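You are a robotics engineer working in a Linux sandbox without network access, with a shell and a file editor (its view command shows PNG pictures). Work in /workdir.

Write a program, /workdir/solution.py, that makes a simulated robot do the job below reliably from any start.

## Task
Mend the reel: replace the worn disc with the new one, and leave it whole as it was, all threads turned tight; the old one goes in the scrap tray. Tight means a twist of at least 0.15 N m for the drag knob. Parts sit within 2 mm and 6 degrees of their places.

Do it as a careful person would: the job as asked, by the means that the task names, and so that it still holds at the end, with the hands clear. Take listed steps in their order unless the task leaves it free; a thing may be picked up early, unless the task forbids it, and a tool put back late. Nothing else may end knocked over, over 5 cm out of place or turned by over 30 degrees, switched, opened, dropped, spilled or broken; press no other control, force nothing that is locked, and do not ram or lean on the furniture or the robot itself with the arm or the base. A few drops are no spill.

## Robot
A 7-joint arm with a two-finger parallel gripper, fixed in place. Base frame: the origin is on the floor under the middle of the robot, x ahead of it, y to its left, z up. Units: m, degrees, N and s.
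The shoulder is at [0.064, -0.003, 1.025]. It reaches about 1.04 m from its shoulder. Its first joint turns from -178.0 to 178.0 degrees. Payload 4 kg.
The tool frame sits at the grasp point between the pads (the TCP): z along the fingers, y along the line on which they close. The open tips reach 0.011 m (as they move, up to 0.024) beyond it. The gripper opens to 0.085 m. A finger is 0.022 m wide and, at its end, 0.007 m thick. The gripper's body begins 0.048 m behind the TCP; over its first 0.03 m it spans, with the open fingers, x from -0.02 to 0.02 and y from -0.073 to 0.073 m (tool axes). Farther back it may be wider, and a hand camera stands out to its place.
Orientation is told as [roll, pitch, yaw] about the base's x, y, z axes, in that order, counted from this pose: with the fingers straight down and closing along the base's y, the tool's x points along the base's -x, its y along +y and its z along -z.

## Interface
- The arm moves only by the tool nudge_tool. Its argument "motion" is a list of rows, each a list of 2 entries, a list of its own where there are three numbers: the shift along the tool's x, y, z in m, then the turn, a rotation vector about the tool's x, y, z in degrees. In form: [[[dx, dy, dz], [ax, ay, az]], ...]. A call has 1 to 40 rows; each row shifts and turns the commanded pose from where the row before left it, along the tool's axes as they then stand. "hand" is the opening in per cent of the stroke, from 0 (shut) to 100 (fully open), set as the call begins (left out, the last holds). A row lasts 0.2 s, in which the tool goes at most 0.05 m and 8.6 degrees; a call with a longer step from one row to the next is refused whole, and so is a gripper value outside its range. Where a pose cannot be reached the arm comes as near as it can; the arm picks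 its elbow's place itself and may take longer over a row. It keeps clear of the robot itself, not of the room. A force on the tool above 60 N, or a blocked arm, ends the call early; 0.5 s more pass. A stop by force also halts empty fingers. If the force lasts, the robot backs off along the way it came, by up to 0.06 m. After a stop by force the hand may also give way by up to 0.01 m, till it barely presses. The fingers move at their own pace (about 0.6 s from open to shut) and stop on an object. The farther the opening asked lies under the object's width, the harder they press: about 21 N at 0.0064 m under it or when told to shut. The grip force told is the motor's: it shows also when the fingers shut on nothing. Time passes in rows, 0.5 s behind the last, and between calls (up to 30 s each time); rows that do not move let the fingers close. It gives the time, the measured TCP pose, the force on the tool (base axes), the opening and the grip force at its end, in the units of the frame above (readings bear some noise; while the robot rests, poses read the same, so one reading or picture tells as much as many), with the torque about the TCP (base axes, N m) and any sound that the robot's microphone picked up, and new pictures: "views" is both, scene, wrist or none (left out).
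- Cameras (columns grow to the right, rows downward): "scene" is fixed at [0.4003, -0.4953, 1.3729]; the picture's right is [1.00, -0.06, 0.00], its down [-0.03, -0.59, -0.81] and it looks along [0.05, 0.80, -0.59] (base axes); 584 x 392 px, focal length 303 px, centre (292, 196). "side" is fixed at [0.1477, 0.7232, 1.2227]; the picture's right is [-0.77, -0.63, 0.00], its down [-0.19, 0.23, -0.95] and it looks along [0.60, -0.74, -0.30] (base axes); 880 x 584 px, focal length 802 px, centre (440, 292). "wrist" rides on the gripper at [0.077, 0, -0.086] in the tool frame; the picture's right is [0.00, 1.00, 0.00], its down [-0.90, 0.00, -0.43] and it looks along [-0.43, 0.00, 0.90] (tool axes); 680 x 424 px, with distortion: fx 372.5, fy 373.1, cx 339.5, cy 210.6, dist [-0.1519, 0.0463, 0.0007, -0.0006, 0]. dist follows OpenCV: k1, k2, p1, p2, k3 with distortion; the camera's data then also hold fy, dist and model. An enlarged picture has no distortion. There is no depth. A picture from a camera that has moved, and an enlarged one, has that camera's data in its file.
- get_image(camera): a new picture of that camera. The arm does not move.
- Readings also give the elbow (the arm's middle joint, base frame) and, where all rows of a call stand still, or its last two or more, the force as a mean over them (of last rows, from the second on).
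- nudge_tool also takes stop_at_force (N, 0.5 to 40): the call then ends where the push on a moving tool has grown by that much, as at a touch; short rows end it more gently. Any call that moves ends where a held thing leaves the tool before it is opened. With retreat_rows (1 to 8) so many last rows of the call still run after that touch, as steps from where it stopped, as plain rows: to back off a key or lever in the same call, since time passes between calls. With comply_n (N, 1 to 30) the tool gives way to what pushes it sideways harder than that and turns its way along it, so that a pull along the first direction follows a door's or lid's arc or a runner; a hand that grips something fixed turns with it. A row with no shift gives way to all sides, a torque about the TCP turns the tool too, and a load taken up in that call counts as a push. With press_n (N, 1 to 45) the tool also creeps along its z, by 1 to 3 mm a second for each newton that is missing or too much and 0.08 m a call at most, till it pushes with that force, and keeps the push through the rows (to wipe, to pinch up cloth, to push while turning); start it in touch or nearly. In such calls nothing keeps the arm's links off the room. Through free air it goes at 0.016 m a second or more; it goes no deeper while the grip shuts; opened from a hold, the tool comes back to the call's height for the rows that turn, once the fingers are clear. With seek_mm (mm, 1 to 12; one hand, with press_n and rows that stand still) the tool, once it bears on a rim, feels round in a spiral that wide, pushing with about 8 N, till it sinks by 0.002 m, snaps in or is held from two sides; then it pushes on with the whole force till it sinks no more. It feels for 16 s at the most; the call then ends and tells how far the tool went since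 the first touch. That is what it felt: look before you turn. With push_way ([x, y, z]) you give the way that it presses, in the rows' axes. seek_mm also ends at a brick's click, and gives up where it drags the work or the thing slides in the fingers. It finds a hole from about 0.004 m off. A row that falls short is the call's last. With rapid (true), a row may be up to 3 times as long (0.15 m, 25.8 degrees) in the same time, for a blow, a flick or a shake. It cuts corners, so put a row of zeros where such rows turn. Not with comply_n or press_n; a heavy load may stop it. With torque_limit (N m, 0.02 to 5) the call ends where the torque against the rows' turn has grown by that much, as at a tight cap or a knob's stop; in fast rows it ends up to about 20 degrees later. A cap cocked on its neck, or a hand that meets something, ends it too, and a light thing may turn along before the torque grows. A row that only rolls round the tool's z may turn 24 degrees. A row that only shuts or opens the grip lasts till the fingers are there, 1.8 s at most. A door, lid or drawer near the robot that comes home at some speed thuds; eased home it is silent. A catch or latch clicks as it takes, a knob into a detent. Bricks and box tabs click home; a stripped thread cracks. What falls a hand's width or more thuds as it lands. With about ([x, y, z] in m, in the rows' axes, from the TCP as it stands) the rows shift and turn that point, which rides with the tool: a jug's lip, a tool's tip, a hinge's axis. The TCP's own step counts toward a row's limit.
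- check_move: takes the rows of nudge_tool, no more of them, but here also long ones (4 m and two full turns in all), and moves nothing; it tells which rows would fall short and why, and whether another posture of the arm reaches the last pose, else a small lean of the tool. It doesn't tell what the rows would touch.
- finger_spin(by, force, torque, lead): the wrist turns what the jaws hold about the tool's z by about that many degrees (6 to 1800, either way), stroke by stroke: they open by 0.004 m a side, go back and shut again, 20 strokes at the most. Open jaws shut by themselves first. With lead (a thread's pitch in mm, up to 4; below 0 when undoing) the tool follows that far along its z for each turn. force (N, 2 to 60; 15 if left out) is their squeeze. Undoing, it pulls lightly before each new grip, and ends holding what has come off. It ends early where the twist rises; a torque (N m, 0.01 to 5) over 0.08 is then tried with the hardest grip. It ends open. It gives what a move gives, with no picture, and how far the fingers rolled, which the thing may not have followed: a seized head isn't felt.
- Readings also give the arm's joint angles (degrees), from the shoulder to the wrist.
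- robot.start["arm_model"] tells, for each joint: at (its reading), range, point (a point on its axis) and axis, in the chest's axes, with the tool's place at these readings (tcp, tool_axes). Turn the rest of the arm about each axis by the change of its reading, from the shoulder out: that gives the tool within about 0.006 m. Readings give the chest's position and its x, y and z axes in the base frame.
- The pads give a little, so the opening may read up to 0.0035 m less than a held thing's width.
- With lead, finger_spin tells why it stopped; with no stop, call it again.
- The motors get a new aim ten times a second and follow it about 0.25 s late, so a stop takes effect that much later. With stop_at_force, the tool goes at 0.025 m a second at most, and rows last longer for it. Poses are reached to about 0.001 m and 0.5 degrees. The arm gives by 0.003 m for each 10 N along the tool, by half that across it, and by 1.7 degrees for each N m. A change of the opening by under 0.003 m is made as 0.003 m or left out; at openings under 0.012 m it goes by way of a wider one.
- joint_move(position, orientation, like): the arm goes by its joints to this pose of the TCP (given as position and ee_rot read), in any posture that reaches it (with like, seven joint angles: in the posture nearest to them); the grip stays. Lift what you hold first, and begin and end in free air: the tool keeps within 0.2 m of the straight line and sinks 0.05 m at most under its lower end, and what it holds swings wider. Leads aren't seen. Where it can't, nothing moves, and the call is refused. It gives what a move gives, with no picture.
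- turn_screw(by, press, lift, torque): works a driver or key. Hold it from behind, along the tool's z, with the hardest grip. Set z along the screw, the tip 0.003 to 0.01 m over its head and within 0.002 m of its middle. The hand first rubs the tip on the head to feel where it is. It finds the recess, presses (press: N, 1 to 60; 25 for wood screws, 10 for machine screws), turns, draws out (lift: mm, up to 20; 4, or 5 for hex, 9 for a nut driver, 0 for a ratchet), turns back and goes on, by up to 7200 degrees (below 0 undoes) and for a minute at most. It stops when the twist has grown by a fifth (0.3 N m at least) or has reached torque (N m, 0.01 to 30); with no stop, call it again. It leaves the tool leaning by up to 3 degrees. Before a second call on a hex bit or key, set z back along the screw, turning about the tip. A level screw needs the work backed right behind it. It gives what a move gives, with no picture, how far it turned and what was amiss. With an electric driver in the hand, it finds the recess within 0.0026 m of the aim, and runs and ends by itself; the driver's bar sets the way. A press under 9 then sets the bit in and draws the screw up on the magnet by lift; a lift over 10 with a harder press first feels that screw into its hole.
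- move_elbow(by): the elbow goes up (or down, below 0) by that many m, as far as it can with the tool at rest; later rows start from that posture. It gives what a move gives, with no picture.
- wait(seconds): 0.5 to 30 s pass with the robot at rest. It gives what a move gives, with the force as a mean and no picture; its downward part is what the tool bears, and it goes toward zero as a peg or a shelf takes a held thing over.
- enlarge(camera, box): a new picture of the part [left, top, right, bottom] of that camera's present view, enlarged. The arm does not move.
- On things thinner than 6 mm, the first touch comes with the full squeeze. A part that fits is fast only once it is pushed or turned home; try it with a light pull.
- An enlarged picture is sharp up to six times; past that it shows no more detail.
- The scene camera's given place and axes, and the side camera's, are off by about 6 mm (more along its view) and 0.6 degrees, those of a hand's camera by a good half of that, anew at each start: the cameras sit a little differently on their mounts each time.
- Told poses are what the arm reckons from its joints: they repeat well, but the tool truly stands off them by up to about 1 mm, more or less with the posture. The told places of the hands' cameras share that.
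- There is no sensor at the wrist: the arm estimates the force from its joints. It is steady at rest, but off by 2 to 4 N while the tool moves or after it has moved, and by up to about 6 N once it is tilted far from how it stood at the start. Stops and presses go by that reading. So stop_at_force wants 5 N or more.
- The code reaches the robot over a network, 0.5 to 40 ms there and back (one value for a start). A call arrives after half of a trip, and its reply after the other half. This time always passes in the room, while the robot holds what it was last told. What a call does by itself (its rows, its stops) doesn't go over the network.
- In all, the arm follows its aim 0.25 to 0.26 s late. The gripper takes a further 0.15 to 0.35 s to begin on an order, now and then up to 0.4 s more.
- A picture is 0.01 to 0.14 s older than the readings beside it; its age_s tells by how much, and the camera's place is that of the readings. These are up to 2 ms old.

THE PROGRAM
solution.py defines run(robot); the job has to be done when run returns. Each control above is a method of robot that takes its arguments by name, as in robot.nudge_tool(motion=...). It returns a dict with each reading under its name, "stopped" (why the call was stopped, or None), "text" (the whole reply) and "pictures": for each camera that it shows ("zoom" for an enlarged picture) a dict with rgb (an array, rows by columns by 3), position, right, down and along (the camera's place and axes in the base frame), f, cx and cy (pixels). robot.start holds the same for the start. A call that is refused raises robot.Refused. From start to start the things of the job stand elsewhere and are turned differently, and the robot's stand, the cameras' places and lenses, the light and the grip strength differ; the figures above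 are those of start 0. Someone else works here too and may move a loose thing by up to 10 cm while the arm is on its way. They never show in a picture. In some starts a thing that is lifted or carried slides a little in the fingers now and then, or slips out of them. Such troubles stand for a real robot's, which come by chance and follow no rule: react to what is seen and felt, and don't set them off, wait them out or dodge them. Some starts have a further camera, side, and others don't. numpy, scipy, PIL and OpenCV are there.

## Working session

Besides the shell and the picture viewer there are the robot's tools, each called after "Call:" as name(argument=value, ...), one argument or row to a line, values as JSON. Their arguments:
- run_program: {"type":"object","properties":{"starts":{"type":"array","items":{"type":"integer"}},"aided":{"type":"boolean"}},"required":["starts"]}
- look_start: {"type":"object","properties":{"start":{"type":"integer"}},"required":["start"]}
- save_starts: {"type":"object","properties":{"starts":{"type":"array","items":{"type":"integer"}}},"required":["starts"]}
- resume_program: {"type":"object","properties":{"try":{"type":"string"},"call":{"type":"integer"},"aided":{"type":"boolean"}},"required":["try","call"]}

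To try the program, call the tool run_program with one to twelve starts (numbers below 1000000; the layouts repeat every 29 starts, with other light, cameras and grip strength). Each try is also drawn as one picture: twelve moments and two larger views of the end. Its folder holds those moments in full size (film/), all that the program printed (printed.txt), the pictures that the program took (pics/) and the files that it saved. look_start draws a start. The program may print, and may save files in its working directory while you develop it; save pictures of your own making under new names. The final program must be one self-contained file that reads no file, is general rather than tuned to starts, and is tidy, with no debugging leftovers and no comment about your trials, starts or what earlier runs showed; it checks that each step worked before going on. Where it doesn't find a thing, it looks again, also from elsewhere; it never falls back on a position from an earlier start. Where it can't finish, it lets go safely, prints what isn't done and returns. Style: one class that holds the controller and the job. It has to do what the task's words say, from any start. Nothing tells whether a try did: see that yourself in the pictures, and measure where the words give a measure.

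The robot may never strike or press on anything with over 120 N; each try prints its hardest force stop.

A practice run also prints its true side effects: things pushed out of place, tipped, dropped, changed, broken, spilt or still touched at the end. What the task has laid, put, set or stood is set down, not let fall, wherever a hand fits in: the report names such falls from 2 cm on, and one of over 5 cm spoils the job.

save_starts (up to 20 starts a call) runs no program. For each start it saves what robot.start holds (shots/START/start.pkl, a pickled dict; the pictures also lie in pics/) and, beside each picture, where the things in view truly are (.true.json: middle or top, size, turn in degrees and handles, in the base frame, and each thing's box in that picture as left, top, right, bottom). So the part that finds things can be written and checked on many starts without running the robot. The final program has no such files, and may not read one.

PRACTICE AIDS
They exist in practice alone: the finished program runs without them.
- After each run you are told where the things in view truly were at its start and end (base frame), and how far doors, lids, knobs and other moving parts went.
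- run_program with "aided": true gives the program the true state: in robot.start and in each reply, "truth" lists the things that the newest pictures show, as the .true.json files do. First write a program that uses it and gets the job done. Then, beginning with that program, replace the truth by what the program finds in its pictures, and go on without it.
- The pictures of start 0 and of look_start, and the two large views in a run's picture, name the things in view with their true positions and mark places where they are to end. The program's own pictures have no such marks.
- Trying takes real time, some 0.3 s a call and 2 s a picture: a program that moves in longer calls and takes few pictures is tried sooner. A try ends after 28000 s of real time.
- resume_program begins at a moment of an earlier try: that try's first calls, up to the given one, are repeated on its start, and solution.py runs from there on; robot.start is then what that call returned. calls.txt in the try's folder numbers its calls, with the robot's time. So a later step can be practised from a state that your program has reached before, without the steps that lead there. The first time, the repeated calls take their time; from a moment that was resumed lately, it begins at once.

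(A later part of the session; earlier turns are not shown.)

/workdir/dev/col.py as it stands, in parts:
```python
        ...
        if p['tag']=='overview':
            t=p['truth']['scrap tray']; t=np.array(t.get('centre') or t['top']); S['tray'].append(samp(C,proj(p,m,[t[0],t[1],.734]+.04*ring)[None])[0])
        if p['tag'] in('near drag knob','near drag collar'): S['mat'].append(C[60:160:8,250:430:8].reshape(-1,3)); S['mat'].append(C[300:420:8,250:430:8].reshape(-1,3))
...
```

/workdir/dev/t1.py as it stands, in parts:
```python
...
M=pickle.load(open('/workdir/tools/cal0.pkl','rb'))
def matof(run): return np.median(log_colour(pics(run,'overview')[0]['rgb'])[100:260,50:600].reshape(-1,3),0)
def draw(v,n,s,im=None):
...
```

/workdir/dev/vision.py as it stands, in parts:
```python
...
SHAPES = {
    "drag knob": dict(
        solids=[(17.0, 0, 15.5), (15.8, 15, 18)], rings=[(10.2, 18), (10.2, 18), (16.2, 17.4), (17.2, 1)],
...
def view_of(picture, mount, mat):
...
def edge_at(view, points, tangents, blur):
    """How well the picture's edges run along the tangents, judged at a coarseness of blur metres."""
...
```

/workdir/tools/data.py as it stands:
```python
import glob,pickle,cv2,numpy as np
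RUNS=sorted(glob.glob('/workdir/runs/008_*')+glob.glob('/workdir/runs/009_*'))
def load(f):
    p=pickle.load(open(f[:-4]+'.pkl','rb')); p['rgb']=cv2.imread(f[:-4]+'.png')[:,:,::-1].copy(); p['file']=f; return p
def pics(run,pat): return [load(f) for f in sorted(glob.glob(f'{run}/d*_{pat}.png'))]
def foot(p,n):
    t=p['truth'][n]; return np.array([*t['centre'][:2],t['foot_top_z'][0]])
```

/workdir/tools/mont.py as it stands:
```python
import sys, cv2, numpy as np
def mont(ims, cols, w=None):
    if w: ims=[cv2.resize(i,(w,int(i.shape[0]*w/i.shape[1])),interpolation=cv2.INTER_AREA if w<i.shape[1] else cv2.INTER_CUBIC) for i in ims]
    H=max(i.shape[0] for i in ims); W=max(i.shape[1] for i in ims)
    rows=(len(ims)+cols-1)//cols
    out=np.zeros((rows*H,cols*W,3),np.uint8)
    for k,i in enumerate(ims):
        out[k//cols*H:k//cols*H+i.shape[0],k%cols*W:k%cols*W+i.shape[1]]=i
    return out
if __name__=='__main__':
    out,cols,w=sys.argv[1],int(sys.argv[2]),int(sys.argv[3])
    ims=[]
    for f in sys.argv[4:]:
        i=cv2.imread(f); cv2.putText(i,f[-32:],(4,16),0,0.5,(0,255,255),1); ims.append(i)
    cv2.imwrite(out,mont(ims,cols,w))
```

View /workdir/view/a.png

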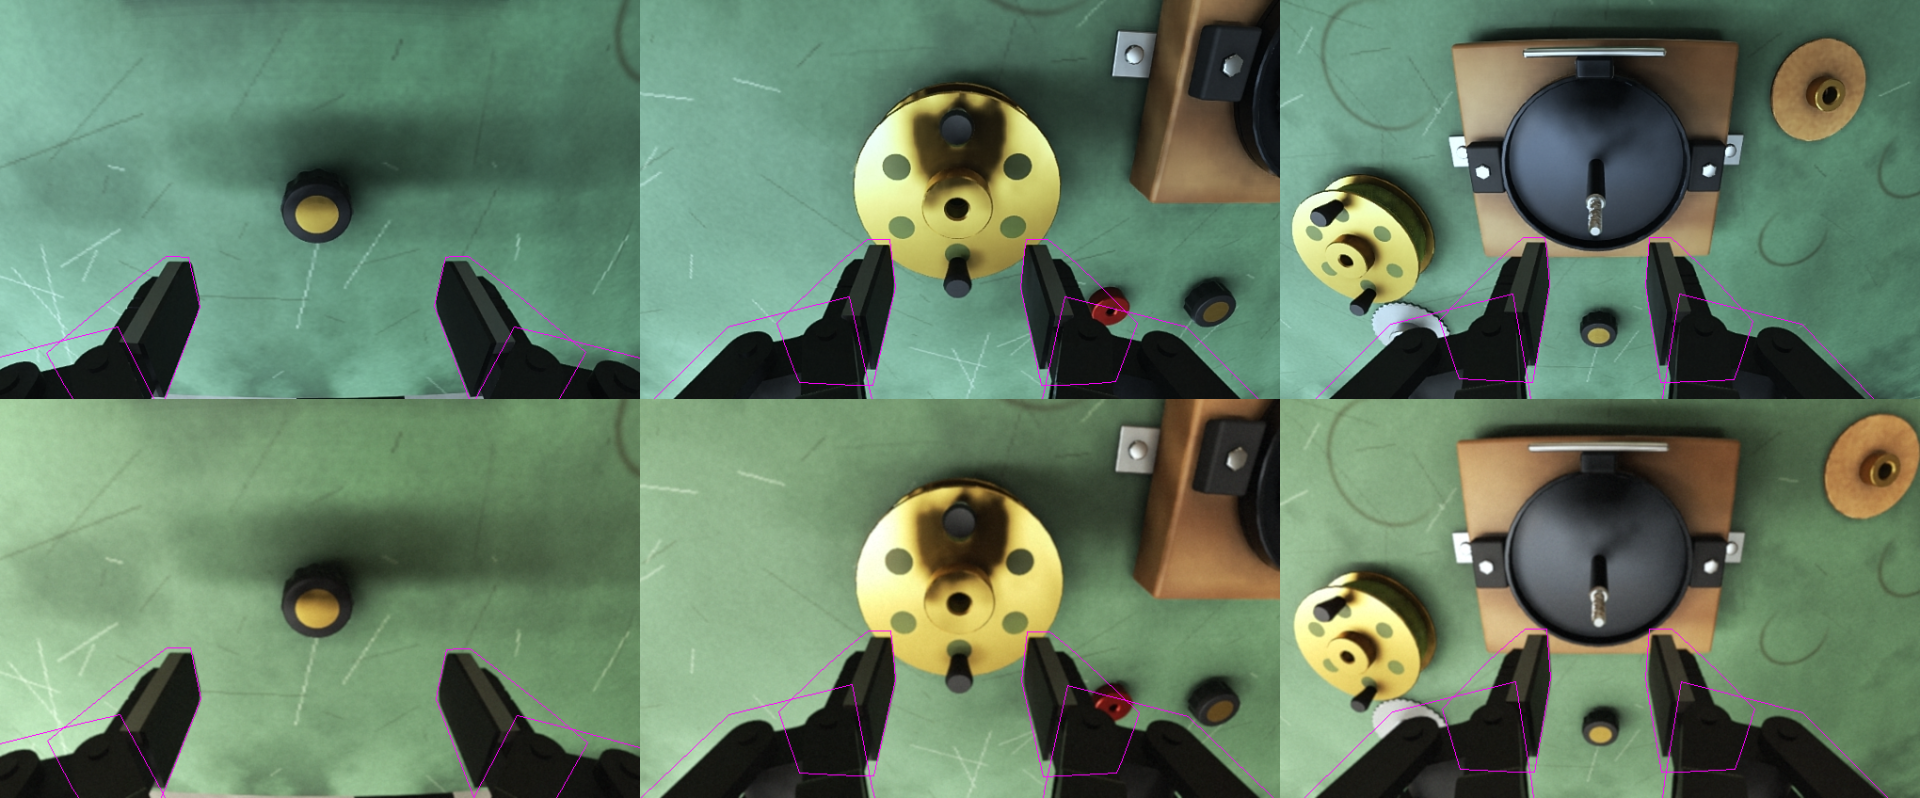

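```bash
cd /workdir/dev; cat > t4.py <<'E'
from t1 import *
V=[]
for run in RUNS[3:9]:
    mat=matof(run); P=pics(run,'cal'); c=foot(P[0],'drag knob')+M[run][6:9]*[1,1,0]; c[2]=.73
    V+=[(view_of(p,M[run][:6],mat),c) for p in P]
def scan(name,d,t,span,rs,hs,V=V):
    d=np.array(d,float); t=np.array(t,float); acc=0
    for v,c in V:
        P=np.array([c+r*d+[0,0,h]+np.linspace(*span,12)[:,None]*t for r in rs for h in hs])
        acc=acc+edge_at(v,P,t,.0003).mean(1).reshape(len(rs),len(hs))
    acc=(acc/len(V)).astype(np.float32); mx=cv2.dilate(acc,np.ones((5,9)))
    print(name,[(round(float(a),2),round(r*1e3),round(h*1e3)) for a,r,h in sorted([(acc[i,j],rs[i],hs[j]) for i,j in zip(*np.nonzero(acc==mx))],reverse=True)[:7]])
rs=np.arange(.05,.125,.001); hs=np.arange(0,.1,.001)
scan('bar +x',[1,0,0],[0,1,0],(-.03,.03),rs,hs)
scan('bar stem',[0,1,0],[1,0,0],(.058,.068),np.arange(0.003,.05,.001),hs)
scan('-x',[-1,0,0],[0,1,0],(-.06,.06),rs,hs)
scan('+y clamp',[0,1,0],[1,0,0],(-.01,.01),rs,hs)
scan('+y block',[0,1,0],[1,0,0],(.03,.06),rs,hs)
scan('clamp side',[1,0,0],[0,1,0],(.06,.075),np.arange(0.003,.05,.001),hs)
W=[]
for run in RUNS[3:13]:
    mat=matof(run)
    for p in pics(run,'tray')+pics(run,'overview')+pics(run,'put_worn_disc'):
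        t=p['truth']['scrap tray']; c=np.array(t.get('centre') or t['top']); c[2]=.73
        W.append((view_of(p,M[run][:6],mat),c))
print(t)
scan('tray -x',[-1,0,0],[0,1,0],(-.04,.04),np.arange(.04,.08,.001),hs[:40],W)
scan('tray +y',[0,1,0],[1,0,0],(-.04,.04),np.arange(.04,.08,.001),hs[:40],W)
from mont import mont
cv2.imwrite('/workdir/view/a.png',mont([v.picture['rgb'][:,:,::-1] for v,c in W[:12] if v.picture['tag']!='overview']+[pics(r,'heldz_worn_disc')[-1]['rgb'][:,:,::-1] for r in RUNS[3:7]],4,480))
E
python3 t4.py
```

```text
bar +x [(0.82, 68, 70), (0.78, 72, 60), (0.56, 69, 55), (0.56, 79, 43), (0.55, 75, 27), (0.47, 74, 42), (0.46, 70, 40)]
bar stem [(0.37, 9, 68), (0.12, 48, 27), (0.1, 34, 21), (0.1, 26, 9), (0.1, 28, 2), (0.1, 38, 14), (0.08, 41, 36)]
-x [(0.73, 74, 31), (0.31, 71, 54), (0.28, 56, 67), (0.27, 61, 68), (0.25, 54, 88), (0.23, 68, 73), (0.23, 51, 97)]
+y clamp [(0.77, 52, 80), (0.67, 80, 41), (0.58, 107, 3), (0.54, 85, 29), (0.49, 55, 69), (0.35, 58, 54), (0.35, 60, 49)]
+y block [(0.81, 85, 28), (0.17, 104, 3), (0.17, 84, 57), (0.15, 69, 79), (0.14, 84, 64), (0.14, 86, 0), (0.13, 66, 89)]
clamp side [(0.4, 15, 44), (0.4, 18, 31), (0.39, 17, 37), (0.37, 16, 21), (0.12, 11, 88), (0.11, 13, 94), (0.1, 10, 99)]
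{'name': 'scrap tray', 'centre': [0.63, -0.23, 0.741], 'size': [0.13, 0.12, 0.022], 'yaw': -90.0, 'tilt': 0, 'foot_top_z': [0.73, 0.752]}
tray -x [(0.75, 53, 4), (0.71, 57, 22), (0.35, 68, 0), (0.28, 40, 32), (0.11, 69, 33), (0.05, 40, 0)]
tray +y [(0.79, 59, 0), (0.77, 63, 21), (0.72, 66, 14), (0.7, 60, 29), (0.68, 54, 15), (0.54, 70, 3), (0.29, 70, 33)]
```

View /workdir/view/a.png

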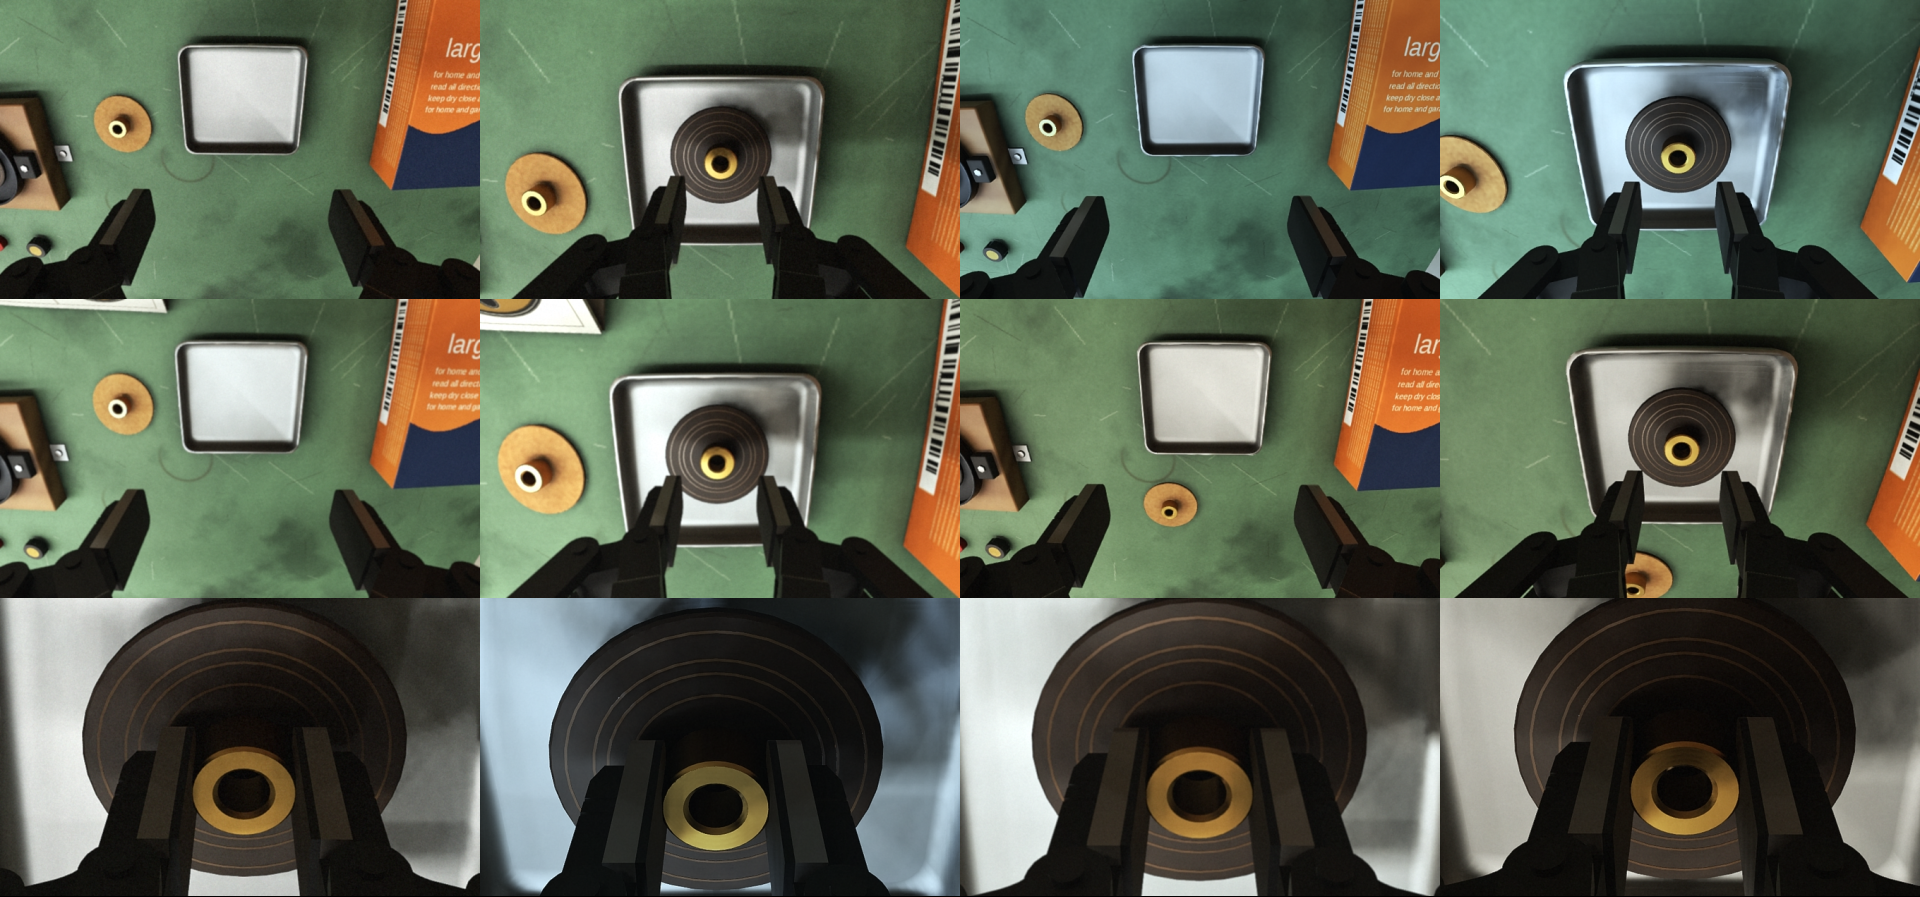

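```bash
cd /workdir; python3 - <<'E'
import json,glob,numpy as np,pickle
names=set()
for s in range(29):
    T={}
    for f in glob.glob(f'shots/{s}/pics/*.true.json'):
        d=json.load(open(f)); d=d if isinstance(d,list) else d.get('things',d)
        for t in d: T.setdefault(t['name'],t)
    names|=set(T)
    g=lambda n:np.array(T[n].get('centre') or T[n]['top'])[:2] if n in T else np.full(2,np.nan)
    k=g('drag knob'); r=lambda p:np.hypot(p[0]-.06,p[1])
    print(s,k,'r %.3f'%r(k),'disc',np.round(g('new disc')-k,2),'%.3f'%r(g('new disc')),'tray',np.round(g('scrap tray')-k,2),'%.3f'%r(g('scrap tray')),T.get('scrap tray',{}).get('yaw'),[ (n[:7],np.round(g(n)-k,2).tolist(),T[n].get('yaw')) for n in T if 'leaf' in n or 'card' in n or 'sheet' in n])
print(names); print([T[n] for n in T if n not in ('drag knob','drag collar','line spool','ratchet plate','new disc','worn disc','scrap tray')])
E
```

```text
0 [0.71 0.15] r 0.667 disc [-0.06 -0.14] 0.586 tray [-0.02 -0.27] 0.638 177.0 []
1 [0.61 0.2 ] r 0.585 disc [ 0.07 -0.17] 0.619 tray [ 0.07 -0.33] 0.633 -90.0 []
2 [0.66 0.15] r 0.618 disc [ 0.04 -0.21] 0.640 tray [ 0.07 -0.33] 0.694 -90.0 []
3 [0.56 0.15] r 0.522 disc [-0.07 -0.19] 0.434 tray [ 0.07 -0.33] 0.598 -90.0 []
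4 [0.71 0.1 ] r 0.658 disc [-0.01 -0.19] 0.649 tray [ 0.07 -0.33] 0.756 -90.0 []
5 [0.66 0.2 ] r 0.632 disc [-0.11 -0.15] 0.491 tray [ 0.07 -0.33] 0.682 -90.0 []
6 [0.71 0.1 ] r 0.658 disc [ 0.04 -0.18] 0.690 tray [ 0.07 -0.33] 0.756 -90.0 []
7 [0.71 0.1 ] r 0.658 disc [-0.06 -0.17] 0.592 tray [ 0.07 -0.33] 0.756 -90.0 []
8 [0.66 0.2 ] r 0.632 disc [-0.03 -0.18] 0.567 tray [ 0.07 -0.33] 0.682 -90.0 []
9 [0.56 0.1 ] r 0.510 disc [-0.1  -0.15] 0.408 tray [ 0.07 -0.33] 0.615 -90.0 []
10 [0.66 0.15] r 0.618 disc [ 0.04 -0.19] 0.640 tray [ 0.07 -0.33] 0.694 -90.0 []
11 [0.61 0.05] r 0.552 disc [ 0.04 -0.16] 0.604 tray [ 0.07 -0.33] 0.680 -90.0 []
12 [0.66 0.15] r 0.618 disc [ 0.06 -0.2 ] 0.663 tray [ 0.07 -0.33] 0.694 -90.0 []
13 [0.66 0.2 ] r 0.632 disc [-0.08 -0.29] 0.531 tray [ 0.07 -0.33] 0.682 -90.0 []
14 [0.61 0.2 ] r 0.585 disc [ 0.08 -0.12] 0.637 tray [-0.1  -0.25] 0.453 -114.0 []
15 [0.56 0.15] r 0.522 disc [ 0.11 -0.18] 0.609 tray [ 0.07 -0.33] 0.598 -90.0 []
16 [0.61 0.25] r 0.604 disc [ 0.04 -0.18] 0.591 tray [ 0.07 -0.33] 0.625 -90.0 []
17 [0.56 0.2 ] r 0.539 disc [ 0.06 -0.16] 0.566 tray [ 0.07 -0.33] 0.585 -90.0 []
18 [0.61 0.1 ] r 0.559 disc [-0.06 -0.19] 0.494 tray [ 0.07 -0.33] 0.661 -90.0 []
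19 [0.66 0.15] r 0.618 disc [-0.15 -0.22] 0.452 tray [ 0.07 -0.33] 0.694 -90.0 []
20 [0.61 0.1 ] r 0.559 disc [-0.08 -0.22] 0.482 tray [ 0.07 -0.33] 0.661 -90.0 []
21 [0.71 0.2 ] r 0.680 disc [-0.01 -0.18] 0.637 tray [ 0.07 -0.33] 0.732 -90.0 []
22 [0.61 0.1 ] r 0.559 disc [-0.02 -0.18] 0.539 tray [ 0.07 -0.33] 0.661 -90.0 []
23 [0.61 0.25] r 0.604 disc [ 0.01 -0.15] 0.565 tray [ 0.07 -0.33] 0.625 -90.0 []
24 [0.61 0.2 ] r 0.585 disc [ 0.09 -0.15] 0.641 tray [ 0.07 -0.33] 0.633 -90.0 []
25 [0.61 0.1 ] r 0.559 disc [ 0.08 -0.19] 0.631 tray [ 0.07 -0.33] 0.661 -90.0 []
26 [0.66 0.05] r 0.602 disc [ 0.01 -0.18] 0.628 tray [ 0.07 -0.33] 0.726 -90.0 []
27 [0.56 0.15] r 0.522 disc [ 0.01 -0.19] 0.507 tray [ 0.07 -0.33] 0.598 -90.0 []
28 [0.61 0.2 ] r 0.585 disc [-0.12 -0.2 ] 0.426 tray [ 0.07 -0.33] 0.633 -90.0 []
{'ratchet plate', 'worn disc', 'new disc', 'drag knob', 'scrap tray', 'fishing vest box', 'line spool', 'drag collar'}
[]
```

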